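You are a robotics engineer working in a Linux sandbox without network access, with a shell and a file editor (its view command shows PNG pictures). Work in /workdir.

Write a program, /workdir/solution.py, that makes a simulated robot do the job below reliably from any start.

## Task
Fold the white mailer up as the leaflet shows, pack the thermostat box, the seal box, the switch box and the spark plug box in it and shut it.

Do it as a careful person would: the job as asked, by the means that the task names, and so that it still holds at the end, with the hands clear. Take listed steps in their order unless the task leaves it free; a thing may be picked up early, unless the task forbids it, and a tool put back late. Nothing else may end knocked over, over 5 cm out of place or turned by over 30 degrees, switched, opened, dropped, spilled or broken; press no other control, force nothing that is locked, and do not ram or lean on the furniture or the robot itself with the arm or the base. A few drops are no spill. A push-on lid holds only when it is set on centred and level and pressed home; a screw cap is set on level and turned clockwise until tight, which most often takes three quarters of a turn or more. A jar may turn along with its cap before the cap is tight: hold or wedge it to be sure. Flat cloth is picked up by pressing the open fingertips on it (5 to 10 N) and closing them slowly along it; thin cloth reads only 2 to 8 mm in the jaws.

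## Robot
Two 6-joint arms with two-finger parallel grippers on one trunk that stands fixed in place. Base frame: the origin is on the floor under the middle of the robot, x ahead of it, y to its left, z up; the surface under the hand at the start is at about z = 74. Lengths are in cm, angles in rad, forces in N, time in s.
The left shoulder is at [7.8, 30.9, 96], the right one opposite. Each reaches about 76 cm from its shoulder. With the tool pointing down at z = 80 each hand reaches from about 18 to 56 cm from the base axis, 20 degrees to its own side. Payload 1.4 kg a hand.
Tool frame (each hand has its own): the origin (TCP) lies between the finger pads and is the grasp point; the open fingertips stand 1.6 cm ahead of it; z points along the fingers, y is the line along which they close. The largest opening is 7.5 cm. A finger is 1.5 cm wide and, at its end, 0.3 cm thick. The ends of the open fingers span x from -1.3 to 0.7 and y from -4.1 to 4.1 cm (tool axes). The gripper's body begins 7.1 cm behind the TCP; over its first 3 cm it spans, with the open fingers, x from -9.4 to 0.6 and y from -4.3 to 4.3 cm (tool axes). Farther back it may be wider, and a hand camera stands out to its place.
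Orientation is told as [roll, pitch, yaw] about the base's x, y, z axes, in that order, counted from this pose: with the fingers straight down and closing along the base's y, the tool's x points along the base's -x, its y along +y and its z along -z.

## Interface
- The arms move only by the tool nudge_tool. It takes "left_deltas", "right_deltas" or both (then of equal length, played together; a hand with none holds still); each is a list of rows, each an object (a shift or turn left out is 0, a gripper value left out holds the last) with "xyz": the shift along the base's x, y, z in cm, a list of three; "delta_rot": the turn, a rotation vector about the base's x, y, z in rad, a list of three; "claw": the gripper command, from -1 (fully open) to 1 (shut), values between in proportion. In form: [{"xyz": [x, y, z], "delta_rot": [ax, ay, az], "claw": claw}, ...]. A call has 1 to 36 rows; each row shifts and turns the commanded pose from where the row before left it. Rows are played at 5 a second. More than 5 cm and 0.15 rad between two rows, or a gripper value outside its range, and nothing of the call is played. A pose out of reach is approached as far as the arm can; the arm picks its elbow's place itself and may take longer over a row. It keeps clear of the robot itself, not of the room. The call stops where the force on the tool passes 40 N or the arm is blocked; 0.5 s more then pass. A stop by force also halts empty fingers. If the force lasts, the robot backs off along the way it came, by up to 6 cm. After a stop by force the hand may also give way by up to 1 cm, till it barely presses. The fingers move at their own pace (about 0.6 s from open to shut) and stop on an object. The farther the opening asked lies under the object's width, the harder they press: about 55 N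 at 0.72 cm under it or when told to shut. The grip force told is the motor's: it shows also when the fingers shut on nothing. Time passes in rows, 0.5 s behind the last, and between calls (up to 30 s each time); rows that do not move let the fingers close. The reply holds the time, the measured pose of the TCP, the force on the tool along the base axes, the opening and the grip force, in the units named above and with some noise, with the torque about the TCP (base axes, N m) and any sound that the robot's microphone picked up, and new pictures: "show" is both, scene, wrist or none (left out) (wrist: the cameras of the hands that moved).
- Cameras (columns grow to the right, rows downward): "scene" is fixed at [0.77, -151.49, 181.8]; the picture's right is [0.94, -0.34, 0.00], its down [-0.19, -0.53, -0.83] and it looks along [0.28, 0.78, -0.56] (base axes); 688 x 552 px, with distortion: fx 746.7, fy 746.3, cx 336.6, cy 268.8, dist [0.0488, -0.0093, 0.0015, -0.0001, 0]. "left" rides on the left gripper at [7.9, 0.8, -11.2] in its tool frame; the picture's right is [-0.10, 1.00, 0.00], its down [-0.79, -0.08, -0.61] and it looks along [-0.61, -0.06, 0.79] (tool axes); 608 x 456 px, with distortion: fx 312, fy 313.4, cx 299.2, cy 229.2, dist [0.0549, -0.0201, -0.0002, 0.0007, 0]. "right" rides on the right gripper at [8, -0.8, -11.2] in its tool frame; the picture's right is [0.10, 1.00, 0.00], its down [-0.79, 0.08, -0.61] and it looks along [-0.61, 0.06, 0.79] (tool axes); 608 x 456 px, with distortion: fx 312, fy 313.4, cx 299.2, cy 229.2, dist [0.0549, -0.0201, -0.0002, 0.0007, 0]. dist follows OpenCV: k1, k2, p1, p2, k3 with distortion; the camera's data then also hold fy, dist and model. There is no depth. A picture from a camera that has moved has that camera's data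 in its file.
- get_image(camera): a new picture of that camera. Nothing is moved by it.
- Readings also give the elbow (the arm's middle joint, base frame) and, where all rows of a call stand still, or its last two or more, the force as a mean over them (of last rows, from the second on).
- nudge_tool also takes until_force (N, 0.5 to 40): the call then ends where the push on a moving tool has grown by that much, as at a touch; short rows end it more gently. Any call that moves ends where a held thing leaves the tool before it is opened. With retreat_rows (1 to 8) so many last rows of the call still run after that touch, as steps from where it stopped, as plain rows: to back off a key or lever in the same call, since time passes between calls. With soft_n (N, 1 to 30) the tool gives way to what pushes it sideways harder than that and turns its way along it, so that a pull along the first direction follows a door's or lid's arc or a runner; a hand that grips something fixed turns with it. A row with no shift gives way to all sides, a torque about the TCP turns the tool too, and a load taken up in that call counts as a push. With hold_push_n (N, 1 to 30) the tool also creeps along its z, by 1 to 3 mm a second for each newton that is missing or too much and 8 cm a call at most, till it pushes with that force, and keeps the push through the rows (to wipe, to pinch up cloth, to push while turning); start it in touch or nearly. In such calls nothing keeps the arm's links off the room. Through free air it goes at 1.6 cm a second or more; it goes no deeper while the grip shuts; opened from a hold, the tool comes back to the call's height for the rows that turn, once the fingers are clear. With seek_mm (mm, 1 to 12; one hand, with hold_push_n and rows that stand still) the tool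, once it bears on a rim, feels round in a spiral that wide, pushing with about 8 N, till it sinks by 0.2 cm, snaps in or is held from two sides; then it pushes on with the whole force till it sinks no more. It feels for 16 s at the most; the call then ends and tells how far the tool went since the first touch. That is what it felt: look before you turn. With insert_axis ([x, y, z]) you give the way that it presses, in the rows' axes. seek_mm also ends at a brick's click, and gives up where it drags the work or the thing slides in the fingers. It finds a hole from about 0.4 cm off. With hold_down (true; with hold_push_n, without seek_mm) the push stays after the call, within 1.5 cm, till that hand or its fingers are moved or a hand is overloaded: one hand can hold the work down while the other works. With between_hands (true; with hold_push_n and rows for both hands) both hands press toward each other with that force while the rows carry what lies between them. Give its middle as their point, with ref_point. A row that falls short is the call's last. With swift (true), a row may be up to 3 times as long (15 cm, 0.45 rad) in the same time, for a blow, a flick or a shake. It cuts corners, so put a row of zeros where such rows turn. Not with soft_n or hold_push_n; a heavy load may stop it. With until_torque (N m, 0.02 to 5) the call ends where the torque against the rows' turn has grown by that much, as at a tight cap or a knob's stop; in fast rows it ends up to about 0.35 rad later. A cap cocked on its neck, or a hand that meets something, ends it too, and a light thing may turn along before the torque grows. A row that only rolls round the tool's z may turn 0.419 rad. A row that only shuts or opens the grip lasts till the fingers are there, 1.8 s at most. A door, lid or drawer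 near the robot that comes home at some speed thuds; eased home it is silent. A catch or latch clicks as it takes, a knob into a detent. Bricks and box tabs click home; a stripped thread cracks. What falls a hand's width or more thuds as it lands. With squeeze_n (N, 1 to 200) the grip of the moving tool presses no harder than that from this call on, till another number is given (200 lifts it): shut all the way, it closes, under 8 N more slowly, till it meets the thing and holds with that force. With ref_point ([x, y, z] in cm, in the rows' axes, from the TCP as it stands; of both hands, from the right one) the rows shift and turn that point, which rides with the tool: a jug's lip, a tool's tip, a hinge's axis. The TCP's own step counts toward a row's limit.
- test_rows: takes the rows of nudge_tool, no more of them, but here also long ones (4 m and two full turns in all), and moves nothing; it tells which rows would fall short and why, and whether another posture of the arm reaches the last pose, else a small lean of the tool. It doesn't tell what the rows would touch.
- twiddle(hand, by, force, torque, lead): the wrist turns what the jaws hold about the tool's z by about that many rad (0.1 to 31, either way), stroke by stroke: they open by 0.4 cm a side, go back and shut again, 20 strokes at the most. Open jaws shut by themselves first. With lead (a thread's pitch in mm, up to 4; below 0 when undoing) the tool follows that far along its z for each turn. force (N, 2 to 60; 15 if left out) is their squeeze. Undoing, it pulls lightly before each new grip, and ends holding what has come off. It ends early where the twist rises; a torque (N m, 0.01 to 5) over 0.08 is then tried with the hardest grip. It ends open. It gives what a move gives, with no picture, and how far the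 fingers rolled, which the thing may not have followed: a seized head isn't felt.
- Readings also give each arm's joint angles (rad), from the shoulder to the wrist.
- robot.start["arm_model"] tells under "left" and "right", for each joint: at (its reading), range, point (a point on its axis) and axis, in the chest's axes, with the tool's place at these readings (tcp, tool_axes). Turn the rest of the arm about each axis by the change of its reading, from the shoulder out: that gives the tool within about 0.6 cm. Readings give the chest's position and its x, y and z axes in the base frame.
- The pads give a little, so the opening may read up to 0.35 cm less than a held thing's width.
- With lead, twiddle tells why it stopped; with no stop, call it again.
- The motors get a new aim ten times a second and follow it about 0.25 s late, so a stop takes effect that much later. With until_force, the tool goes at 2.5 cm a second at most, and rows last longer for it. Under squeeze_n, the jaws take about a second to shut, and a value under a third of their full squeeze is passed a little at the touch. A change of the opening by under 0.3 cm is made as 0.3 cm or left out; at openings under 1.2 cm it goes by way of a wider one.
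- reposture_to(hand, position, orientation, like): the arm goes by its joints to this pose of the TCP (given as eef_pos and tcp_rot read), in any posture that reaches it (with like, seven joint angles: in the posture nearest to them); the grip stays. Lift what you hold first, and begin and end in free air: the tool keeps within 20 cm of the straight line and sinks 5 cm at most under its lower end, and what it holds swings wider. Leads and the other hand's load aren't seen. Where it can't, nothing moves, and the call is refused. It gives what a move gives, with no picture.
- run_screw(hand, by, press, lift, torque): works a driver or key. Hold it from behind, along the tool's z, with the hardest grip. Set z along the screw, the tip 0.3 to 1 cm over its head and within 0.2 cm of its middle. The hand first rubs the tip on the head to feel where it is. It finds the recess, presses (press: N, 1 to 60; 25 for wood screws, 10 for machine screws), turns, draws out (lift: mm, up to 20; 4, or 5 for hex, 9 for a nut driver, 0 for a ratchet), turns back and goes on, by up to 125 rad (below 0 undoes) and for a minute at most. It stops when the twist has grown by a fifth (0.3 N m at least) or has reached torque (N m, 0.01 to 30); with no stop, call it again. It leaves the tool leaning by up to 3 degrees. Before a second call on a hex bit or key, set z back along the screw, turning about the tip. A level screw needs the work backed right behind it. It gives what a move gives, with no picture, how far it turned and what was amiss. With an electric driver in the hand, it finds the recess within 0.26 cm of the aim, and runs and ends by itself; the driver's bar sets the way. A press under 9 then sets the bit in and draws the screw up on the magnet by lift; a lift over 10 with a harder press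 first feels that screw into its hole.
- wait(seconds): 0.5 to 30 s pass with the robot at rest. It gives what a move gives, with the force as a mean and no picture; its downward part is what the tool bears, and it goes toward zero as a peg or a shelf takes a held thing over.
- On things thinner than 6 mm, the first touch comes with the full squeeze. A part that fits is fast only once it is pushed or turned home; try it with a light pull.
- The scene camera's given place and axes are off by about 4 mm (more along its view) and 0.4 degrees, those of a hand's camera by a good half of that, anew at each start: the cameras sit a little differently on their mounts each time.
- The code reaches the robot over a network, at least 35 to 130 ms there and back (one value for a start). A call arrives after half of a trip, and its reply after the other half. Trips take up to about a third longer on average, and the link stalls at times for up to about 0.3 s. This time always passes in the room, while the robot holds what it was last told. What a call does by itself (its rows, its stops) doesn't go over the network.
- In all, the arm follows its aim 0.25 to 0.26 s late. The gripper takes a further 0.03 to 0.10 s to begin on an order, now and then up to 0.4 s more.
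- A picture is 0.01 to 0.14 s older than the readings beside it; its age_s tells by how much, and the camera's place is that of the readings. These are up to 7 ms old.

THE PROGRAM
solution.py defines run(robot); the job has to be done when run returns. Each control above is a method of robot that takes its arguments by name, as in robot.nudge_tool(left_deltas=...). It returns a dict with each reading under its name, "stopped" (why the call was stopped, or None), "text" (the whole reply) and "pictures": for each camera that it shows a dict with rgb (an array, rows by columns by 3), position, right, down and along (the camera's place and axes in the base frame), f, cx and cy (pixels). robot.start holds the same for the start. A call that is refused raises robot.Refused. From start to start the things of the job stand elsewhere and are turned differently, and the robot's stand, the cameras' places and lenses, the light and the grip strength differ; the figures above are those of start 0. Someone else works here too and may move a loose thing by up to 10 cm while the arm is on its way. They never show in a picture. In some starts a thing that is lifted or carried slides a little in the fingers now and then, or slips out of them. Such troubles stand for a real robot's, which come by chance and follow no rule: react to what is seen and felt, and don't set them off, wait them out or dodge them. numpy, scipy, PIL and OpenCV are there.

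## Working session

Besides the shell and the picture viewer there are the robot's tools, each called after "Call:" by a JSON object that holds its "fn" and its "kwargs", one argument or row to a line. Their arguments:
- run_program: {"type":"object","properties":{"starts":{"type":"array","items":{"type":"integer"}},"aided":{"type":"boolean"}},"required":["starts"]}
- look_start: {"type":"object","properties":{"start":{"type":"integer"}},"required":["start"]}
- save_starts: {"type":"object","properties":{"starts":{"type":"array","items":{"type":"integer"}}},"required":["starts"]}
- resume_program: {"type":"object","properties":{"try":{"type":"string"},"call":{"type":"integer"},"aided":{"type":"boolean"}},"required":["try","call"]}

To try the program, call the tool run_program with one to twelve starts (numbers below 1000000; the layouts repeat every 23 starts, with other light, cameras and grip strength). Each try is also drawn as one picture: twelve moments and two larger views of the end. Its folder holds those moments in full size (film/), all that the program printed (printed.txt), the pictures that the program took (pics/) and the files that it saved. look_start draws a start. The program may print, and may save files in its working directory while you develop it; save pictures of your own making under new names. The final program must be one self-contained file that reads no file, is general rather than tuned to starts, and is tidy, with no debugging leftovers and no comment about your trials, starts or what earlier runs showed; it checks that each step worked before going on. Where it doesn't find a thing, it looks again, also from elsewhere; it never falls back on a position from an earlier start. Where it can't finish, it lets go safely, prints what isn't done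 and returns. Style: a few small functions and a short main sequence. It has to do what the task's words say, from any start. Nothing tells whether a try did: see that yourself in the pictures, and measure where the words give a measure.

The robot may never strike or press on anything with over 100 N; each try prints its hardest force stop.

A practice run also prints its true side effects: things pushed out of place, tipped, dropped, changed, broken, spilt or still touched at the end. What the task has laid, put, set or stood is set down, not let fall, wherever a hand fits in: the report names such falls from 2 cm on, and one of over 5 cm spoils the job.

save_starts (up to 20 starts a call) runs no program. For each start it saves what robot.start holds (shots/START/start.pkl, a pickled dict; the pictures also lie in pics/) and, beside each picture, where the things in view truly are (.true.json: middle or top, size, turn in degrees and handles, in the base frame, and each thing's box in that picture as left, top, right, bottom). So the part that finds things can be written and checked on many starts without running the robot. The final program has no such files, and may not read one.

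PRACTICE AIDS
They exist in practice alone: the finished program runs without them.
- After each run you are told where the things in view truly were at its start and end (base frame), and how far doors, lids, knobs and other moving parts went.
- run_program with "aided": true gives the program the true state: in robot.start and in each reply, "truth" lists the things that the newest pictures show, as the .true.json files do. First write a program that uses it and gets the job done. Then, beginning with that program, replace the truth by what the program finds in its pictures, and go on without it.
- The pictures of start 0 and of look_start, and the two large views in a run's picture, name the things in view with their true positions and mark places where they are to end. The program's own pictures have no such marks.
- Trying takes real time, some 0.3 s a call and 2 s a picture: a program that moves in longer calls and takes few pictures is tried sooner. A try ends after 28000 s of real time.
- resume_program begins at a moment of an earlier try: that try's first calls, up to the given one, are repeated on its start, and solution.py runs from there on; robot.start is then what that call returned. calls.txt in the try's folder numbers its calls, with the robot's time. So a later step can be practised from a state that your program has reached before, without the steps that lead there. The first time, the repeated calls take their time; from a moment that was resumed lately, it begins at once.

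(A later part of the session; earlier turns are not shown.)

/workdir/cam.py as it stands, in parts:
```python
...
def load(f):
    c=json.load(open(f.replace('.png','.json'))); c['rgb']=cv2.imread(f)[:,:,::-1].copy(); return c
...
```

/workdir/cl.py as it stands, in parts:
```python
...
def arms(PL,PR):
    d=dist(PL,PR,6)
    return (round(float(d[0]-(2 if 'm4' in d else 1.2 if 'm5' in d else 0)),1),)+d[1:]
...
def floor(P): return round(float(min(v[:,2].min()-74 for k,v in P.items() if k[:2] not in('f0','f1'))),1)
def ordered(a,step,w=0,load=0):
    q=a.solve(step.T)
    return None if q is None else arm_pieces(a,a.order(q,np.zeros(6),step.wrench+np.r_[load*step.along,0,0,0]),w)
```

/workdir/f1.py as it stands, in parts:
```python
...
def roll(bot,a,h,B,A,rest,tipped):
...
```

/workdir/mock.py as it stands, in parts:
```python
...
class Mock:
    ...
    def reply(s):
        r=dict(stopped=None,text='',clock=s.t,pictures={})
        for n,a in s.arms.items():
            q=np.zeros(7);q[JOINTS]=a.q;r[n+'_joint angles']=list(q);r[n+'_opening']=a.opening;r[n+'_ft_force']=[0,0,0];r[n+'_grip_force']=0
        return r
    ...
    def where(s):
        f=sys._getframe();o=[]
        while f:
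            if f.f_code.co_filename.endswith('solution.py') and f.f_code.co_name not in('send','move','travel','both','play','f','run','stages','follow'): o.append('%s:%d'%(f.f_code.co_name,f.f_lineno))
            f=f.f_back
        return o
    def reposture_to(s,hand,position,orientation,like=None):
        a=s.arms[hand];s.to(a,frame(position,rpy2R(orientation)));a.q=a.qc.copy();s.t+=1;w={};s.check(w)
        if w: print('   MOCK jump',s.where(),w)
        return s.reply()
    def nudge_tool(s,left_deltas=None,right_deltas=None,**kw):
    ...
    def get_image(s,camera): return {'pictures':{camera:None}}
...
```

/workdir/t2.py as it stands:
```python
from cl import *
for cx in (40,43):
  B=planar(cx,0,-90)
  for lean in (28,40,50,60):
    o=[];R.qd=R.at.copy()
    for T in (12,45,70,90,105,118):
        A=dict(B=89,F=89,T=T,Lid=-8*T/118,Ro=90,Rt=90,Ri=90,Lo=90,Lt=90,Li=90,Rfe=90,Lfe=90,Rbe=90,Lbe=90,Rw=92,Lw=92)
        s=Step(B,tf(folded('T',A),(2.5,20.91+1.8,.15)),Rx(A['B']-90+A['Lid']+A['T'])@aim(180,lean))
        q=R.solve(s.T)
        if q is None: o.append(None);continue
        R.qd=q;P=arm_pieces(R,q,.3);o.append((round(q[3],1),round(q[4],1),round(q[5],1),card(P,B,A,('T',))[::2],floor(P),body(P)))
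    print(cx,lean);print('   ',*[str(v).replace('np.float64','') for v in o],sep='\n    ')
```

View /tmp/a.png

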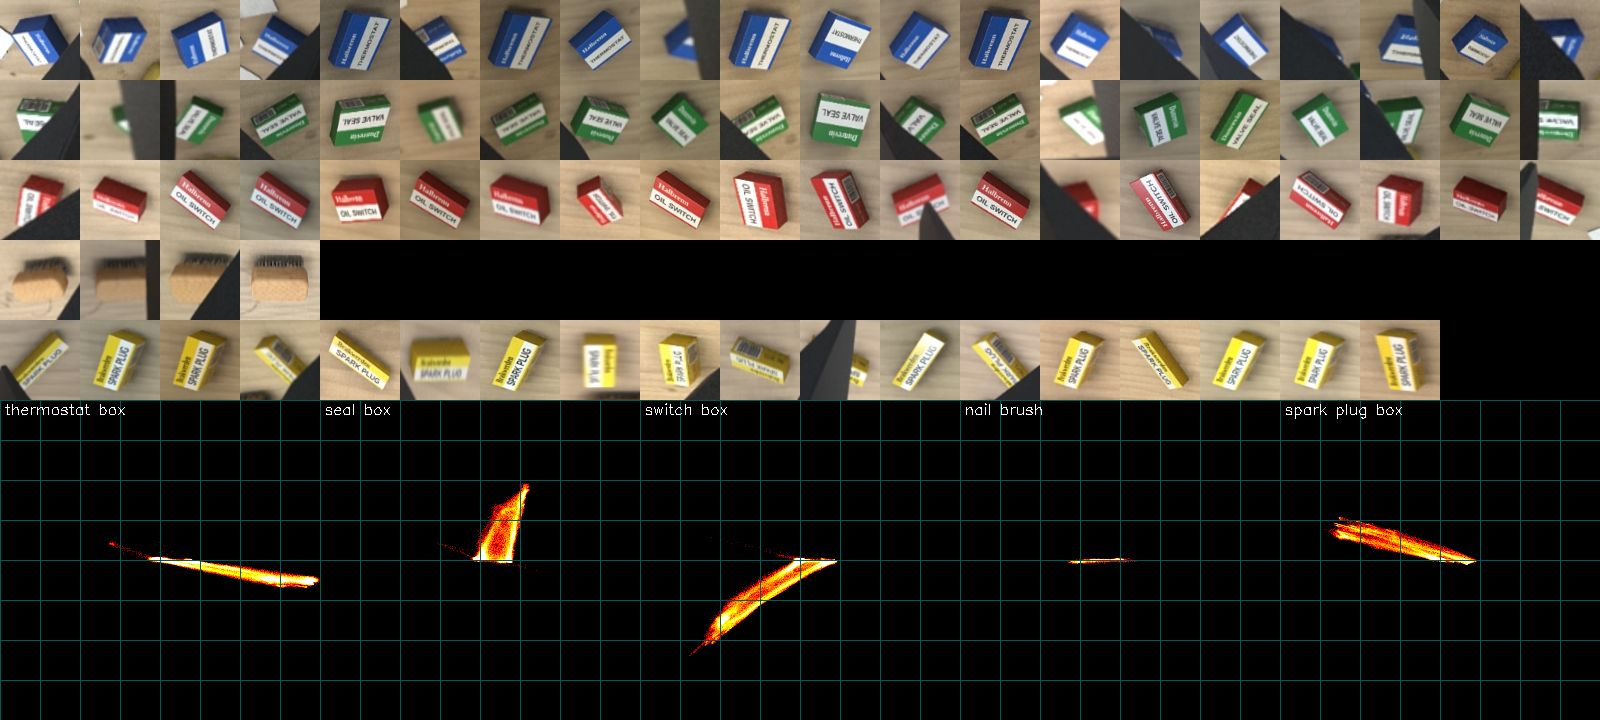

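```bash
mkdir -p /workdir/src /workdir/old; cd /workdir; mv e[0-9]*.py ana*.py core_old.py core_v2.py lib0.py lib1.py geo.py kin.py t2.py old/; cp f1.py f2.py moves.py dev.py mock.py mk old/
cat > src/1_base.py <<'E'
"""Fold the white mailer, pack the four boxes in it and shut it.

The hand cameras follow the mailer's outline, which also tells the errors of both arms.
Each wall is folded well past upright, since the card springs back, while the other hand
holds the work. Lengths are in cm, forces in N, and angles in degrees except at the joints.
"""
import re

import cv2
import numpy as np
from scipy.linalg import block_diag
from scipy.spatial.transform import Rotation

D = np.pi / 180
TABLE = 74.0


class Stuck(Exception):
    """A step could not be carried through."""


# ---------------------------------------------------------------- geometry

def V(*values):
    return np.array(values, float)


def rotation(vector):
    return cv2.Rodrigues(np.asarray(vector, float))[0]


def rotvec(R):
    return Rotation.from_matrix(R).as_rotvec()


def Rx(angle):
    return rotation([angle * D, 0, 0])


def Ry(angle):
    return rotation([0, angle * D, 0])


def Rz(angle):
    return rotation([0, 0, angle * D])


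def frame(p=(0, 0, 0), R=np.eye(3)):
    T = np.eye(4)
    T[:3, :3], T[:3, 3] = R, p
    return T


def inv(T):
    return frame(-T[:3, :3].T @ T[:3, 3], T[:3, :3].T)


def tf(T, points):
    return np.asarray(points, float) @ T[:3, :3].T + T[:3, 3]


def planar(x, y, yaw):
    return frame([x, y, TABLE], Rz(yaw))


def about(p, R):
    """The turn R about the point p."""
    return frame(p, R) @ frame(-V(*p))


def between(A, B, share):
    turn = rotation(share * rotvec(B[:3, :3] @ A[:3, :3].T))
    return frame(A[:3, 3] * (1 - share) + B[:3, 3] * share, turn @ A[:3, :3])


def gap(A, B):
    """Distance and angle (rad) between two poses."""
    return np.linalg.norm(A[:3, 3] - B[:3, 3]), np.linalg.norm(rotvec(B[:3, :3] @ A[:3, :3].T))


def polar(angle, radius):
    return V(radius * np.cos(angle * D), 0, radius * np.sin(angle * D))


def wrap(angle):
    return (angle + 180) % 360 - 180


def handedness(T):
    return np.sign(np.linalg.det(T))


WORLD = np.eye(4)
FLOOR = planar(0, 0, 0)
MIRROR = np.diag([-1., 1, 1, 1])
DOWN = np.diag([-1., 1, -1])


def aim(heading, lean, spin=0):
    """Tool axes for fingers that lean from straight down towards a heading."""
    return Rz(heading) @ Ry(-lean) @ Rz(spin) @ DOWN


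# ---------------------------------------------------------------- the mailer's shape

def symmetric(half):
    return half + [(-x, y) for x, y in half[::-1]]


def blank():
    """Panels of the flat blank: parent, a point of the crease, heading from it, outline.

    The origin is the middle of the bottom and y points to the lid. Of the paired panels,
    those on the +x side begin with '+'.
    """
    panels = {
        'bottom': (None, (0, 0), 0, symmetric([(8.83, -5.15), (8.83, 5.15)])),
        'front': ('bottom', (0, -5.15), -90, symmetric([(8.49, -10.85), (8.49, -5.15)])),
        'back': ('bottom', (0, 5.15), 90, symmetric([(8.49, 5.15), (8.49, 10.95)])),
        'lid': ('back', (0, 10.95), 90, symmetric([(7.72, 10.95), (7.72, 20.91)])),
        'tuck': ('lid', (0, 20.91), 90, symmetric(
            [(7.35, 20.91), (7.35, 23.8), (7.04, 24.95), (6.2, 25.8), (5.03, 26.1)]))}
    ear = [(8.49, 5.4), (12.9, 5.4), (13.3, 5.85), (13.3, 9.13), (10.85, 10.55), (8.49, 10.72)]
    wing = [(7.72, 11.2), (8.9, 11.42), (10, 12.03), (11.1, 13.1), (12.7, 15.42), (12.7, 18.5),
            (7.72, 20.15)]
    for side, sign in (('+', 1), ('-', -1)):
        for name, parent, outline in (
                ('front ear', 'front', [(x, -y) for x, y in ear]),
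                ('back ear', 'back', ear),
                ('outer', 'bottom', [(8.83, -5.24), (14.64, -5.24), (14.64, 5.24), (8.83, 5.24)]),
                ('top', side + 'outer', [(14.64, -4.8), (15.32, -4.8), (15.32, 4.8), (14.64, 4.8)]),
                ('inner', side + 'top', [(15.32, -4.8), (20.95, -4.55), (20.95, 4.55), (15.32, 4.8)]),
                ('wing', 'lid', wing)):
            outline = [(sign * x, y) for x, y in outline]
            panels[side + name] = (parent, (outline[0][0], 0), 90 - 90 * sign, outline)
    return panels


PANELS = blank()
FLAPS = list(PANELS)[1:]
THICK = 0.3
HINGES = {name: frame([*p, THICK / 2], Rz(heading)) for name, (_, p, heading, _) in PANELS.items()}


def folded(angles):
    """For each panel, where its points in the flat blank go at these crease angles."""
    places = {'bottom': WORLD}
    for name in FLAPS:
        fold = HINGES[name] @ frame(R=Ry(-angles.get(name, 0))) @ inv(HINGES[name])
        places[name] = places[PANELS[name][0]] @ fold
    return places


def crease(name, places):
    """Frame on a crease: x runs out along the unfolded flap, z the way it folds."""
    return places[PANELS[name][0]] @ HINGES[name]


def carried_by(name):
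    """A flap and all panels that turn with it."""
    return [name] + [n for child in FLAPS if PANELS[child][0] == name for n in carried_by(child)]


E
cat > src/2_arms.py <<'E'
# ---------------------------------------------------------------- the arms

JOINTS = [0, 1, 3, 4, 5, 6]
STIFFNESS = 100 * V(80, 80, 80, 10, 10, 10)  # N cm / rad
TIP = V(0.15, 0, 1.6)
OPEN = 7.5


def camera_frame(picture):
    axes = np.array([picture['right'], picture['down'], picture['along']]).T
    return frame(picture['position'], Rotation.from_matrix(axes).as_matrix())


class Arm:
    """Kinematics of one arm, with its errors, its softness and its friction."""

    def __init__(self, start, name):
        model = start['arm_model'][name]
        chest = frame(start['chest position'], np.array(start['chest axes']).T)
        self.name = name
        self.own = FLOOR @ np.diag([1, 1 if name == 'right' else -1, 1, 1])  # the arm is at -y
        self.at = np.array(model['at'])[JOINTS]
        self.low, self.high = np.array(model['range'])[JOINTS].T
        self.points = tf(chest, np.array(model['point'])[JOINTS])
        self.axes = np.array(model['axis'])[JOINTS] @ chest[:3, :3].T
        self.axes /= np.linalg.norm(self.axes, axis=1)[:, None]
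        tool = Rotation.from_matrix(chest[:3, :3] @ np.array(model['tool_axes']).T).as_matrix()
        self.tool = frame(tf(chest, model['tcp']), tool)
        self.mount = inv(self.tool) @ camera_frame(start['pictures'][name])
        self.errors = np.zeros((4, 6))  # joint offsets, sag, backlash, camera mount
        self.friction = np.array([[-7, -26, -15, -18, -13, -13], [5, 19, 16, 10, 12, 11]]) / 1000
        self.q = self.goal = self.ordered = self.at  # joints as read, as wanted and as commanded
        self.backlash = self.running = self.travelled = self.bias = self.wrench = np.zeros(6)
        self.command, self.claw, self.load = self.tool, -1.0, 0.0
        self.opening, self.in_step = OPEN, True

    def chain(self, q):
        """Tool pose, and a point and the axis of each joint."""
        R, t, points, axes = np.eye(3), np.zeros(3), [], []
        for point, axis, angle in zip(self.points, self.axes, q - self.at):
            points.append(R @ point + t)
            axes.append(R @ axis)
            turn = rotation(axis * angle)
            t, R = t + R @ (point - turn @ point), R @ turn
        return frame(t, R) @ self.tool, np.array(points), np.array(axes)

    def error_terms(self, q):
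        """What a unit of offset, of sag and of backlash adds to each joint angle."""
        T, P, A = self.chain(q)
        centres = np.array([(P[1] + P[2]) / 2, (P[2] + P[3]) / 2, *P[3:], tf(T, [-4, 0, -9])])
        masses = V(1.2, 0.9, 0.35, 0.4, 0.4, 0.6) * (V(2, 3, 3, 4, 5, 6) > np.arange(6)[:, None])
        levers = (masses @ centres - masses.sum(1)[:, None] * P) / 100
        torques = 9.81 * (A[:, 1] * levers[:, 0] - A[:, 0] * levers[:, 1])
        return np.array([np.ones(6), torques, self.backlash]) / 1000

    def tip(self, q):
        """True pose of the point between the fingertips."""
        return self.chain(q + (self.errors[:3] * self.error_terms(q)).sum(0))[0] @ frame(TIP)

    def jacobian(self, q):
        T, points, axes = self.chain(q)
        return np.vstack([np.cross(axes, tf(T, TIP) - points).T, axes.T])

    def compliance(self):
        J = self.jacobian(self.q)[:3]
        return (J / STIFFNESS) @ J.T

    def ik(self, T, q, rounds=60):
        """Joint angles near q that bring the fingertips to T, or None."""
        weights = V(0.05, 0.05, 0.05, 1, 1, 1)
        for _ in range(rounds):
            now = self.tip(q)
            error = np.r_[T[:3, 3] - now[:3, 3], rotvec(T[:3, :3] @ now[:3, :3].T)] * weights
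            if np.abs(error).max() < 2e-4:
                break
            J = self.jacobian(q) * weights[:, None]
            step = J.T @ np.linalg.solve(J @ J.T + 2e-4 * np.eye(6), error)
            q = np.clip(q + step * min(1, 0.4 / np.abs(step).max()), self.low + 0.04, self.high - 0.04)
        return q if np.abs(error).max() < 3e-3 else None

    def solve(self, T):
        bearing = -self.bearing(T[:3, 3]) * D
        for seed in [self.goal] + [V(bearing, 0.5, 1.4, 1, 1.57, roll) for roll in (0, -1.6, 1.6)]:
            q = self.ik(T, seed, 30)
            if q is not None:
                return q
        return None

    def bearing(self, p):
        return np.arctan2(p[1] - self.points[0, 1], p[0] - self.points[0, 0]) / D

    def read(self, reply):
        q = np.array(reply[self.name + '_joint angles'])[JOINTS]
        self.backlash = np.clip(self.backlash + (q - self.q) / 0.004, -1, 1)
        self.q, self.opening = q, reply[self.name + '_opening']

    def order(self, q, wrench):
        """The command that holds the soft joints at q against their friction and a load."""
        back, forth = self.friction
        lag = (forth + back + self.running * (forth - back)) / 2
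        spring = self.jacobian(q).T @ wrench / STIFFNESS
        return np.clip(q + lag + spring + self.bias, self.low + 0.005, self.high - 0.005)

    def learn_friction(self):
        for j in np.flatnonzero((np.abs(self.travelled) > 0.004) & (np.abs(self.running) == 1)):
            way = int(self.running[j] > 0), j
            self.friction[way] += 0.6 * np.clip(self.ordered[j] - self.q[j] - self.friction[way], -0.01, 0.01)


def claw(width):
    return float(np.clip(1 - 2 * width / OPEN, -1, 1))


class Step:
    """A pose of the fingertips and what they press with, in a frame that may be mirrored.

    finger (1 or -1) puts that one pad at p; ask is an opening to order in place of w;
    along is the direction in which the arm's own, adapted load acts.
    """

    def __init__(self, base, p, R, push=(0, 0, 0), w=None, finger=0, ask=None, rows=1,
                 twist=(0, 0, 0), along=(0, 0, 0)):
        hand, axes = handedness(base), base[:3, :3]
        pad = R @ V(0, finger * (w or 0) / 2, 0)
        self.T = base @ frame(p - pad, R) @ np.diag([1, hand, 1, 1])
        self.wrench = np.r_[axes @ push, hand * axes @ (np.cross(pad, push) + twist)]
        self.w, self.rows, self.along = w if ask is None else ask, rows, axes @ along


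def lifted(step, dz):
    return Step(WORLD, step.T[:3, 3] + V(0, 0, dz), step.T[:3, :3], w=step.w)


def here(arm, **options):
    T = arm.tip(arm.goal)
    return Step(WORLD, T[:3, 3], T[:3, :3], **options)


class Bot:
    """Plays fingertip paths on the two arms."""

    def __init__(self, robot):
        self.robot = robot
        self.left, self.right = self.arms = [Arm(robot.start, name) for name in ('left', 'right')]
        self.heard = ''
        self.carrying = False
        self.take(robot.start)

    def other(self, arm):
        return self.left if arm is self.right else self.right

    def take(self, reply):
        self.reply = reply
        self.heard += ' '.join(re.findall(r'heard:.*', reply['text']))
        for arm in self.arms:
            arm.read(reply)

    def travel(self, goals, speed=18):
        """Go through free air by the joints."""
        plans = {}
        for arm, step in goals.items():
            q = arm.solve(step.T)
            if q is None:
                raise Stuck('a pose is out of reach')
            self.regain(arm)
            rows = max(gap(arm.tip(arm.goal), step.T)[0] / speed / 0.2, np.abs(q - arm.goal).max() / 0.12)
            end = np.r_[q, step.wrench, arm.claw if step.w is None else claw(step.w)]
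            plans[arm] = np.linspace(np.r_[arm.goal, arm.wrench, arm.claw], end, int(rows) + 3)
        self.play(plans)

    def regain(self, arm):
        """A stop leaves the commanded pose only roughly known: set it anew."""
        if not arm.in_step:
            self.take(self.robot.reposture_to(
                hand=arm.name, position=list(arm.command[:3, 3]), like=self.reply[arm.name + '_joint angles'],
                orientation=list(Rotation.from_matrix(arm.command[:3, :3] @ DOWN).as_euler('xyz'))))
            arm.in_step = True

    def plan(self, arm, steps, speed):
        """Rows of joint angles, wrench and claw along straight lines."""
        T, q = arm.tip(arm.goal), arm.goal
        rows = [np.r_[q, arm.wrench, arm.claw]]
        for step in steps:
            distance, angle = gap(T, step.T)
            count = max(step.rows, int(np.ceil(max(distance, angle * 22) / (speed * 0.2))))
            first = rows[-1][6:]
            last = np.r_[step.wrench + np.r_[arm.load * step.along, 0, 0, 0],
                         first[-1] if step.w is None else claw(step.w)]
            for share in np.arange(1, count + 1) / count:
                q = arm.ik(between(T, step.T, share), q)
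                if q is None:
                    raise Stuck('a pose is out of reach')
                rows.append(np.r_[q, first + (last - first) * share])
            T = step.T
        return np.array(rows)

    def both(self, moves, speed=3, **options):
        self.play({arm: self.plan(arm, steps, speed) for arm, steps in moves.items()}, **options)

    def move(self, arm, *steps, free=False, **options):
        """free tells that nothing is touched, so what the arm lags is friction."""
        self.both({arm: steps}, **options)
        if free:
            arm.learn_friction()

    def firmly(self, moves, most=10, **options):
        """Move, and make up for what the arms gave way with up to so many newtons."""
        self.both(moves, **options)
        for arm in moves:
            bias = arm.bias + 0.8 * (arm.goal - arm.q)
            force = np.linalg.solve(arm.compliance(), arm.jacobian(arm.q)[:3] @ bias)
            arm.bias = bias * most / max(most, np.linalg.norm(force))

    def play(self, plans, rest=1, **options):
        count = max(len(plan) for plan in plans.values())
        orders = {}
        for arm, plan in plans.items():
            times = np.linspace(0, len(plan) - 1, count)
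            plan = np.stack([np.interp(times, np.arange(len(plan)), column) for column in plan.T], 1)
            Q, rows = plan[:, :6], []
            for k in range(1, count):
                change = np.clip((Q[min(k + 1, count - 1)] - Q[k - 1]) / 0.0015, -1, 1)
                arm.running = np.clip(arm.running + change, -1, 1)
                rows.append((arm.order(Q[k], plan[k, 6:12]), plan[k, 12]))
            orders[arm] = rows + rows[-1:] * rest
            arm.goal, arm.travelled, arm.wrench = Q[-1], Q[-1] - Q[max(0, count - 5)], plan[-1, 6:12]
            arm.ordered, arm.claw = rows[-1]
        self.send(orders, **options)

    def send(self, orders, **options):
        """Turn joint commands into calls of at most 36 rows."""
        done, count = 0, len(next(iter(orders.values())))
        while done < count:
            rows, sources = {arm: [] for arm in orders}, []
            while done < count:
                poses = {arm: arm.chain(order[done][0])[0] for arm, order in orders.items()}
                parts = 1 + int(max(np.max(V(*gap(arm.command, T)) / V(4.8, 0.145)) for arm, T in poses.items()))
                if len(sources) + parts > 36:
                    break
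                for arm, T in poses.items():
                    rows[arm] += parts * [{
                        'xyz': list((T - arm.command)[:3, 3] / parts), 'claw': float(orders[arm][done][1]),
                        'delta_rot': list(rotvec(T[:3, :3] @ arm.command[:3, :3].T) / parts)}]
                    arm.command = T
                sources += parts * [done]
                done += 1
            self.take(self.robot.nudge_tool(**{arm.name + '_deltas': rows[arm] for arm in rows}, **options))
            if self.reply['stopped'] or 'out of reach' in self.reply['text']:
                done = sources[self.stopped_row() - 1]
                for arm in self.arms:
                    orders.setdefault(arm, count * [(arm.ordered, arm.claw)])

    def stopped_row(self):
        """Take over the poses after a stop; only card slipping off the fingers is harmless."""
        why = self.reply['stopped'] or 'the arm fell short'
        for arm in self.arms:
            turn = Rotation.from_euler('xyz', self.reply[arm.name + '_tcp_rot']).as_matrix()
            arm.command, arm.in_step = frame(self.reply[arm.name + '_eef_pos'], turn @ DOWN), False
        if 'left the tool' in why and not self.carrying:
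            return int(re.search(r'row (\d+)', why).group(1))
        for arm in self.arms:
            arm.goal = arm.ordered = arm.q
            arm.wrench = arm.bias = np.zeros(6)
        raise Stuck(why)

    def settle(self, arm):
        """Nudge the joints that friction has left short of their goal."""
        for _ in range(4):
            error = arm.goal - arm.q
            short = np.abs(error) > V(1.5, 1.5, 2.5, 5, 5, 10) / 1000
            if not short.any():
                return
            arm.running = np.where(short, np.sign(error), 0)
            arm.ordered = arm.order(np.where(short, arm.goal, arm.q), arm.wrench)
            self.send({arm: 3 * [(arm.ordered, arm.claw)]})
            for j in np.flatnonzero(short):
                arm.friction[int(error[j] > 0), j] += 0.7 * np.clip(arm.goal[j] - arm.q[j], -0.01, 0.01)

    def grip(self, arm, width, squeeze=200):
        arm.claw = claw(width)
        self.send({arm: 2 * [(arm.ordered, arm.claw)]}, squeeze_n=squeeze)

    def wait(self, seconds):
        self.take(self.robot.wait(seconds=seconds))

    def view(self, arm):
        return View(arm, self.robot.get_image(camera=arm.name)['pictures'][arm.name])


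E
cat > src/3_see.py <<'E'
# ---------------------------------------------------------------- seeing

def turning(axis, point):
    """How a unit turn moves [x, y, z, 1]."""
    K = np.cross(np.eye(3), axis)
    return np.c_[K, -K @ point]


def sliding(axis):
    return np.c_[np.zeros((3, 3)), axis]


def rim(faces, eye, spacing):
    """Points on the silhouette of convex faces, the outward normals there and each one's face."""
    points, normals, owners, cones = [], [], [], []
    for k, face in enumerate(faces):
        ends = np.roll(face, -1, 0)
        inward = np.cross(face - eye, ends - eye)
        inward *= np.sign(inward[0] @ (face.mean(0) - eye)) / np.linalg.norm(inward, axis=1)[:, None]
        counts = np.rint(np.linalg.norm(ends - face, axis=1) / spacing).astype(int)
        shares = np.concatenate([(np.arange(n) + 0.5) / max(n, 1) for n in counts])[:, None]
        points.append(np.repeat(face, counts, 0) + shares * np.repeat(ends - face, counts, 0))
        normals.append(-np.repeat(inward, counts, 0))
        owners.append(np.full(len(shares), k))
        cones.append(inward)
    points, normals, owners = map(np.concatenate, (points, normals, owners))

    def covered(P):
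        return np.any([((P - eye) @ cone.T > 0).all(1) for cone in cones], 0)

    keep = covered(points - 0.25 * normals) & ~covered(points + 0.25 * normals)
    return points[keep], normals[keep], owners[keep]


class View:
    """A hand camera's picture as two tints, counted from the table's, with the hands blanked out."""

    def __init__(self, arm, picture):
        self.arm, self.q, self.terms = arm, arm.q, arm.error_terms(arm.q)
        self.f = picture['f']
        self.lens = V(picture['f'], picture['fy']), V(picture['cx'], picture['cy']), picture['dist']
        rgb = cv2.GaussianBlur(np.asarray(picture['rgb'], np.float32), (0, 0), 0.8)
        r, g, b = rgb.transpose(2, 0, 1)
        blue, green, light = (b - r) / (b + r + 10), (2 * g - r - b) / (2 * g + r + b + 20), rgb.max(2)
        height, width = light.shape
        gripper = np.percentile(light[-height // 15:, width // 3:-width // 3], 95)
        dark = (light < min(1.3 * gripper, 0.6 * np.median(light[:height // 2]))) & (np.hypot(blue, green) < 0.15)
        dark = cv2.morphologyEx(dark.astype(np.uint8), cv2.MORPH_OPEN, np.ones((5, 5)))
        hidden = cv2.dilate(dark, np.ones((7, 7))) > 0
        self.blue = np.where(hidden, np.nan, blue - np.percentile(blue[~hidden], 20)).astype(np.float32)
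        self.green = green - np.median(green[~hidden])
        self.card = np.clip((self.blue - 0.02) / 0.13, -0.1, 1.3)
        self.stuff = np.clip((np.hypot(self.blue - 0.015, 1.3 * self.green) - 0.03) / 0.09, 0, 1)
        self.locate(arm.errors)

    def locate(self, errors, wobble=np.zeros(6)):
        """Place the camera; returns how each error would move what it sees."""
        T, points, axes = self.arm.chain(self.q + (errors[:3] * self.terms).sum(0))
        shift = (errors[3] + wobble) * V(0.1, 0.1, 0.1, 0.001, 0.001, 0.001)
        self.pose = T @ self.arm.mount @ frame(shift[:3], rotation(shift[3:]))
        self.eye = self.pose[:3, 3]
        joints = np.array([turning(axis, point) for axis, point in zip(axes, points)])
        mount = [0.1 * sliding(axis) for axis in self.pose[:3, :3].T]
        mount += [0.001 * turning(axis, self.eye) for axis in self.pose[:3, :3].T]
        return -np.concatenate([*(self.terms[:, :, None, None] * joints), mount])

    def sample(self, image, points):
        """The image's values at an array of rows of points; nan where they are not seen."""
        focal, centre, (k1, k2, p1, p2, _) = self.lens
        P = tf(inv(self.pose), points)
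        x, y = np.moveaxis(np.clip(P[..., :2] / np.maximum(P[..., 2:], 1e-3), -1.5, 1.5), -1, 0)
        rr = x * x + y * y
        gain = 1 + k1 * rr + k2 * rr * rr
        u = centre[0] + focal[0] * (x * gain + 2 * p1 * x * y + p2 * (rr + 2 * x * x))
        v = centre[1] + focal[1] * (y * gain + 2 * p2 * x * y + p1 * (rr + 2 * y * y))
        return cv2.remap(image, u.astype(np.float32), v.astype(np.float32), cv2.INTER_LINEAR,
                         borderMode=cv2.BORDER_CONSTANT, borderValue=np.nan)

    def ground(self, pixel, height):
        """The point at a height over the table that a pixel shows."""
        focal, centre, distortion = self.lens
        x, y = cv2.undistortPoints(((pixel - centre) / focal)[None], np.eye(3), V(*distortion)).ravel()
        ray = self.pose[:3, :3] @ V(x, y, 1)
        return self.eye + ray * (TABLE + height - self.eye[2]) / min(ray[2], -1e-3)

    def outline(self, faces, spacing):
        """The part of a silhouette that stands against the table or the floor."""
        points, normals, owners = rim(faces, self.eye, spacing)
        rays = points - self.eye
        behind = self.eye + rays * (TABLE - self.eye[2]) / np.minimum(rays[:, 2:], -1e-3)
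        keep = (behind[:, 0] < 80) & (np.abs(behind[:, 1]) < 70)
        return points[keep], normals[keep], owners[keep]

    def search(self, image, shape, place, reach, step, turns, spacing):
        """The score and the place (x, y, yaw) at which a shape's outline best parts the image."""
        line = np.arange(-round(reach / step), round(reach / step) + 1) * step
        shifts = np.array([(x, y, 0) for x in line for y in line])
        best = 0.0, place
        for turn in turns:
            points, normals, _ = self.outline(shape(place + V(0, 0, turn), self.eye), spacing)
            if len(points):
                points, across = points + shifts[:, None], max(0.8 * step, 0.2) * normals
                contrast = self.sample(image, points - across) - self.sample(image, points + across)
                scores = np.nansum(contrast, 1) / (0.5 * np.isfinite(contrast).sum(1) + 0.5 * len(normals))
                scores *= 1 - 0.05 * np.linalg.norm(shifts, axis=1) / reach - 0.02 * abs(turn) / max(turns)
                k = scores.argmax()
                if scores[k] > best[0]:
                    best = scores[k], place + shifts[k] + V(0, 0, turn)
        return best

    def edges(self, points, across, reach):
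        """How many steps along across the card ends, whether it does, and whether that is in view."""
        steps = np.arange(-int(reach.max()) - 3, int(reach.max()) + 4)
        card = self.sample(self.card, points[:, None] + steps[:, None] * across[:, None])
        drop, steps = card[:, :-4] - card[:, 4:], steps[2:-2]
        seen = np.isfinite(drop[:, len(steps) // 2])
        drop, far = np.nan_to_num(drop), np.abs(steps) / reach[:, None]
        k = np.clip((drop * (1 - 0.4 * far ** 2) * (far <= 1)).argmax(1), 1, len(steps) - 2)
        before, peak, after = (drop[np.arange(len(k)), k + i] for i in (-1, 0, 1))
        fine = np.clip(0.5 * (after - before) / np.maximum(2 * peak - before - after, 1e-3), -1, 1)
        return steps[k] + fine, seen & (peak > 0.3) & (np.minimum(before, after) > 0), seen


class Mailer:
    """The mailer's place and crease angles, estimated together with the errors of both arms.

    The frame is mirrored as needed, so that the side being worked on is the +x side.
    """

    ERRORS = np.r_[np.zeros(6), 0, 0.7, 0.9, 4, 1.5, 0, np.full(6, -1.3), np.zeros(6)]
    SPREAD = np.r_[15, 15, 15, 20, 20, 40, 0.01, 0.6, 0.7, 3, 2, 2, np.full(6, 1.2), 2, 2, 2, 4, 4, 4]
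    WOBBLE = V(0.5, 0.5, 0.5, 1.5, 1.5, 1.5)
    PLACE, ANGLES = slice(48, 51), slice(51, -6)

    def __init__(self, arms):
        self.arms, self.mirror = arms, WORLD
        self.angle, self.doubt = dict.fromkeys(FLAPS, 0.0), dict.fromkeys(FLAPS, 0.2)
        self.cov = np.diag(np.r_[self.SPREAD, self.SPREAD, 100, 100, 100] ** 2)
        self.adopt(np.r_[self.ERRORS, self.ERRORS, 45, 0, 0])

    def adopt(self, state):
        self.state = state[:51]
        for arm, errors in zip(self.arms, state[:48].reshape(2, 4, 6)):
            arm.errors = errors

    @property
    def place(self):
        return self.state[self.PLACE]

    @property
    def pose(self):
        return planar(*self.place) @ self.mirror

    def crease(self, name):
        return self.pose @ crease(name, folded(self.angle))

    def face(self, direction):
        """Let the frame's +x point this way."""
        if self.pose[:3, 0] @ direction < 0:
            self.mirror, swap = self.mirror @ MIRROR, str.maketrans('+-', '-+')
            self.angle, self.doubt = ({name: table[name.translate(swap)] for name in FLAPS}
                                      for table in (self.angle, self.doubt))

    def expect(self, angles, doubt=5):
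        self.angle.update(angles)
        self.doubt.update(dict.fromkeys(angles, doubt))

    def touched(self, shift=0.5, place=None):
        """Allow for a push by so many cm, or towards a new place."""
        self.cov[self.PLACE, self.PLACE] += np.diag(V(shift, shift, 5 * shift) ** 2)
        if place is not None:
            self.state[self.PLACE] = place

    def faces(self, place, eye, angles=None):
        """Of each panel, the side that is turned to the eye."""
        pose, faces = planar(*place) @ self.mirror, []
        for name, T in folded(angles or self.angle).items():
            z = THICK * (tf(inv(pose @ T), eye)[2] > THICK / 2)
            faces.append(tf(pose @ T, [(x, y, z) for x, y in PANELS[name][3]]))
        return faces

    def motions(self, view, state):
        """Place the camera; returns how each unknown would move the panels in its view."""
        index = self.arms.index(view.arm)
        camera = view.locate(state[:48].reshape(2, 4, 6)[index], state[-6:])
        pose = planar(*state[self.PLACE]) @ self.mirror
        places = folded(dict(zip(FLAPS, state[self.ANGLES])))
        creases = [pose @ crease(name, places) for name in FLAPS]
        return np.concatenate([
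            camera * (index == 0), camera * (index == 1),
            [sliding(V(1, 0, 0)), sliding(V(0, 1, 0)), turning(V(0, 0, D), pose[:3, 3])],
            [turning(np.cross(C[:3, 0], C[:3, 2]) * D, C[:3, 3]) for C in creases], camera[-6:]])

    def fit(self, view, place, cov):
        """Fit the outline, from this place on: the share of it that is found, the state and its covariance."""
        doubts = V(*(self.doubt[name] for name in FLAPS))
        prior = np.r_[self.state, [self.angle[name] for name in FLAPS], np.zeros(6)]
        known = np.linalg.inv(block_diag(cov, np.diag(np.r_[doubts, self.WOBBLE] ** 2)))
        moves = np.array([[panel in carried_by(name) for name in FLAPS] for panel in PANELS])
        state = prior.copy()
        state[self.PLACE] = place
        for radius in (14, 12, 10, 8, 6, 5, 4, 3, 3, 3):
            motions = self.motions(view, state)
            faces = self.faces(state[self.PLACE], view.eye, dict(zip(FLAPS, state[self.ANGLES])))
            points, normals, owners = view.outline(faces, 0.4)
            if len(points) < 40:
                return 0, None, None
            unit = np.maximum(np.linalg.norm(points - view.eye, axis=1) / view.f, 0.07)[:, None]
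            J = np.einsum('ni,kij,nj->nk', normals / unit, motions, np.c_[points, np.ones(len(points))])
            J[:, self.ANGLES] *= moves[owners]
            loose = np.linalg.norm(J[:, self.ANGLES] * doubts, axis=1)
            reach = np.minimum(radius + loose * (radius - 3) / 6, 40)
            offsets, found, seen = view.edges(points, normals * unit, reach)
            weighted = J.T * (found / (1 + (3 * offsets / reach) ** 2) / 2 ** 2)
            information = known + weighted @ J
            state = state + np.linalg.solve(information, weighted @ offsets - known @ (state - prior))
        share = (found & (np.abs(offsets) < 2)).sum() / (seen.sum() + 20)
        return share, state, np.linalg.inv(information)

    def update(self, view, anywhere=False):
        """Correct the estimate by a view; looks farther round if the mailer is not where it was."""
        share, state, cov = self.fit(view, self.place, self.cov)
        if share < 0.6:
            view.locate(view.arm.errors)
            reach, turns = (26, range(-180, 181, 10)) if anywhere else (12, range(-30, 31, 6))
            place = view.search(view.card, self.faces, self.place, reach, 2, turns, 1.2)[1]
            place = view.search(view.card, self.faces, place, 2, 0.7, range(-8, 9, 2), 1.0)[1]
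            far = self.fit(view, place, self.cov + np.diag(np.r_[np.zeros(48), 1e3, 1e3, 1e5]))
            if far[0] > max(share + 0.12, 0.5):
                share, state, cov = far
        if share < 0.4:
            return False
        self.adopt(state)
        self.cov = cov[:51, :51]
        self.angle = dict(zip(FLAPS, state[self.ANGLES]))
        return True


class Box:
    """One of the things to pack: length, width and height, its tint, and its place (x, y, yaw)."""

    def __init__(self, name, size, tinted):
        self.name, self.size, self.tinted, self.place = name, V(*size), tinted, None

    def faces(self, place, eye=None):
        corners = [(x, y, z) for x in (-0.5, 0.5) for y in (-0.5, 0.5) for z in (0, 1)]
        corners = tf(planar(*place), corners * self.size)
        sides = (0, 1, 3, 2), (4, 5, 7, 6), (0, 1, 5, 4), (2, 3, 7, 6), (1, 3, 7, 5)
        return [corners[list(side)] for side in sides]

    def patches(self, view, height):
        """Middles of the patches of this box's tint, at a height over the table."""
        mask = cv2.morphologyEx(self.tinted(view.blue, view.green).astype(np.uint8), cv2.MORPH_CLOSE, np.ones((9, 9)))
        _, _, stats, middles = cv2.connectedComponentsWithStats(mask)
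        return [view.ground(middle, height) for middle, area in zip(middles[1:], stats[1:, 4]) if area > 60]

    def find(self, views):
        """Take the place on the table where the box's outline fits best, if it fits anywhere."""
        best = 0.62, None
        for view in views:
            view.locate(view.arm.errors)
            for x, y, _ in self.patches(view, 0.7 * self.size[2]):
                if 15 < x < 78 and abs(y) < 70:
                    _, place = view.search(view.stuff, self.faces, V(x, y, 0), 2.5, 0.5, range(-90, 91, 10), 0.6)
                    found = view.search(view.stuff, self.faces, place, 0.6, 0.12, range(-8, 9, 2), 0.3)
                    best = max(best, found, key=lambda pair: pair[0])
        self.place = best[1]
        return self.place is not None


E
```

```text
(no output)
```

```bash
cd /workdir; ls -la . src old | head -120; wc -l src/* *.py
```

```text
.:
total 192
drwxr-xr-x  9 agent agent  4096 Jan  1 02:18 .
drwxr-xr-x 22 root  root   4096 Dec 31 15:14 ..
drwxr-xr-x  2 agent agent  4096 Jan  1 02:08 __pycache__
-rw-r--r--  1 agent agent   831 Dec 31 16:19 cam.py
-rw-r--r--  1 agent agent   970 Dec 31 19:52 cl.py
-rw-r--r--  1 agent agent 10678 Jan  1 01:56 core.py
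-rw-r--r--  1 agent agent   686 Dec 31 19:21 crop.py
-rw-r--r--  1 agent agent  3806 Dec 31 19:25 dev.py
-rw-r--r--  1 agent agent  8421 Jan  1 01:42 f1.py
-rw-r--r--  1 agent agent  2423 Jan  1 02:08 f2.py
-rwxr-xr-x  1 agent agent   174 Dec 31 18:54 lg
-rwxr-xr-x  1 agent agent   397 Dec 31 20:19 mk
-rw-r--r--  1 agent agent  3750 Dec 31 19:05 mock.py
-rw-r--r--  1 agent agent  1810 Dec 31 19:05 model.py
-rw-r--r--  1 agent agent  4687 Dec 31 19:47 moves.py
drwxr-xr-x  2 agent agent  4096 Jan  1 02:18 old
drwxr-xr-x  2 agent agent  4096 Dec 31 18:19 pics
-rw-r--r--  1 agent agent   156 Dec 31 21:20 r.py
drwxr-xr-x 59 agent agent  4096 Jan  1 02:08 runs
-rw-r--r--  1 agent agent  3206 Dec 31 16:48 shape.py
drwxr-xr-x 35 agent agent  4096 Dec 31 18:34 shots
-rw-r--r--  1 agent agent   633 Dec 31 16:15 show_truth.py
-rw-r--r--  1 agent agent 57427 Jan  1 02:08 solution.py
drwxr-xr-x  2 agent agent  4096 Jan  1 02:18 src
drwxr-xr-x  3 agent agent  4096 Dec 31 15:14 start0
-rw-r--r--  1 agent agent  1747 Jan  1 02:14 t1.py
-rwxr-xr-x  1 agent agent   560 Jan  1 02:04 v1
-rw-r--r--  1 agent agent  4133 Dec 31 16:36 vis.py

old:
total 192
drwxr-xr-x 2 agent agent 4096 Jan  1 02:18 .
drwxr-xr-x 9 agent agent 4096 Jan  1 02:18 ..
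-rw-r--r-- 1 agent agent  965 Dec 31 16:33 ana1.py
-rw-r--r-- 1 agent agent 1105 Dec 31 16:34 ana2.py
-rw-r--r-- 1 agent agent 1108 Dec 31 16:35 ana3.py
-rw-r--r-- 1 agent agent 1008 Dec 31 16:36 ana4.py
-rw-r--r-- 1 agent agent  930 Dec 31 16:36 ana5.py
-rw-r--r-- 1 agent agent 2164 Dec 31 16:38 ana6.py
-rw-r--r-- 1 agent agent 1089 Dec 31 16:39 ana7.py
-rw-r--r-- 1 agent agent 1108 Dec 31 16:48 ana8.py
-rw-r--r-- 1 agent agent 8537 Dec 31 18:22 core_old.py
-rw-r--r-- 1 agent agent 8266 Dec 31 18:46 core_v2.py
-rw-r--r-- 1 agent agent 3806 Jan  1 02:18 dev.py
-rw-r--r-- 1 agent agent 1490 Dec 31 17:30 e1.py
-rw-r--r-- 1 agent agent 1840 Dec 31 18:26 e10.py
-rw-r--r-- 1 agent agent  697 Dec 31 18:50 e11.py
-rw-r--r-- 1 agent agent  716 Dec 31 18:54 e12.py
-rw-r--r-- 1 agent agent 2417 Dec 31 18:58 e13.py
-rw-r--r-- 1 agent agent 3830 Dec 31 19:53 e14.py
-rw-r--r-- 1 agent agent 2253 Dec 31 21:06 e15.py
-rw-r--r-- 1 agent agent 3720 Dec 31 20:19 e16.py
-rw-r--r-- 1 agent agent 5333 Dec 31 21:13 e17.py
-rw-r--r-- 1 agent agent 2016 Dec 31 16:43 e2.py
-rw-r--r-- 1 agent agent 1491 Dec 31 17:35 e3.py
-rw-r--r-- 1 agent agent 1541 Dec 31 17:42 e4.py
-rw-r--r-- 1 agent agent 1798 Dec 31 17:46 e5.py
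-rw-r--r-- 1 agent agent 1864 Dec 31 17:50 e6.py
-rw-r--r-- 1 agent agent 1868 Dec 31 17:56 e7.py
-rw-r--r-- 1 agent agent 2058 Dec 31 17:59 e8.py
-rw-r--r-- 1 agent agent 2571 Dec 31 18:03 e9.py
-rw-r--r-- 1 agent agent 8421 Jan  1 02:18 f1.py
-rw-r--r-- 1 agent agent 2423 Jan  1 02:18 f2.py
-rw-r--r-- 1 agent agent  931 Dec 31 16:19 geo.py
-rw-r--r-- 1 agent agent 2350 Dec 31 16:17 kin.py
-rw-r--r-- 1 agent agent  295 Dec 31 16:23 lib0.py
-rw-r--r-- 1 agent agent 2012 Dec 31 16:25 lib1.py
-rwxr-xr-x 1 agent agent  397 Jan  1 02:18 mk
-rw-r--r-- 1 agent agent 3750 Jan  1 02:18 mock.py
-rw-r--r-- 1 agent agent 4687 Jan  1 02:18 moves.py
-rw-r--r-- 1 agent agent  658 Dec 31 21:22 t2.py

src:
total 48
drwxr-xr-x 2 agent agent  4096 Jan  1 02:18 .
drwxr-xr-x 9 agent agent  4096 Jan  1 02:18 ..
-rw-r--r-- 1 agent agent  4874 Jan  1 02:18 1_base.py
-rw-r--r-- 1 agent agent 13352 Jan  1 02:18 2_arms.py
-rw-r--r-- 1 agent agent 14336 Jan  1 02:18 3_see.py
   163 src/1_base.py
   289 src/2_arms.py
   270 src/3_see.py
    14 cam.py
    19 cl.py
   197 core.py
    10 crop.py
    74 dev.py
   121 f1.py
    32 f2.py
    65 mock.py
    27 model.py
    94 moves.py
     1 r.py
    71 shape.py
    13 show_truth.py
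   792 solution.py
    26 t1.py
    74 vis.py
  2352 total
```

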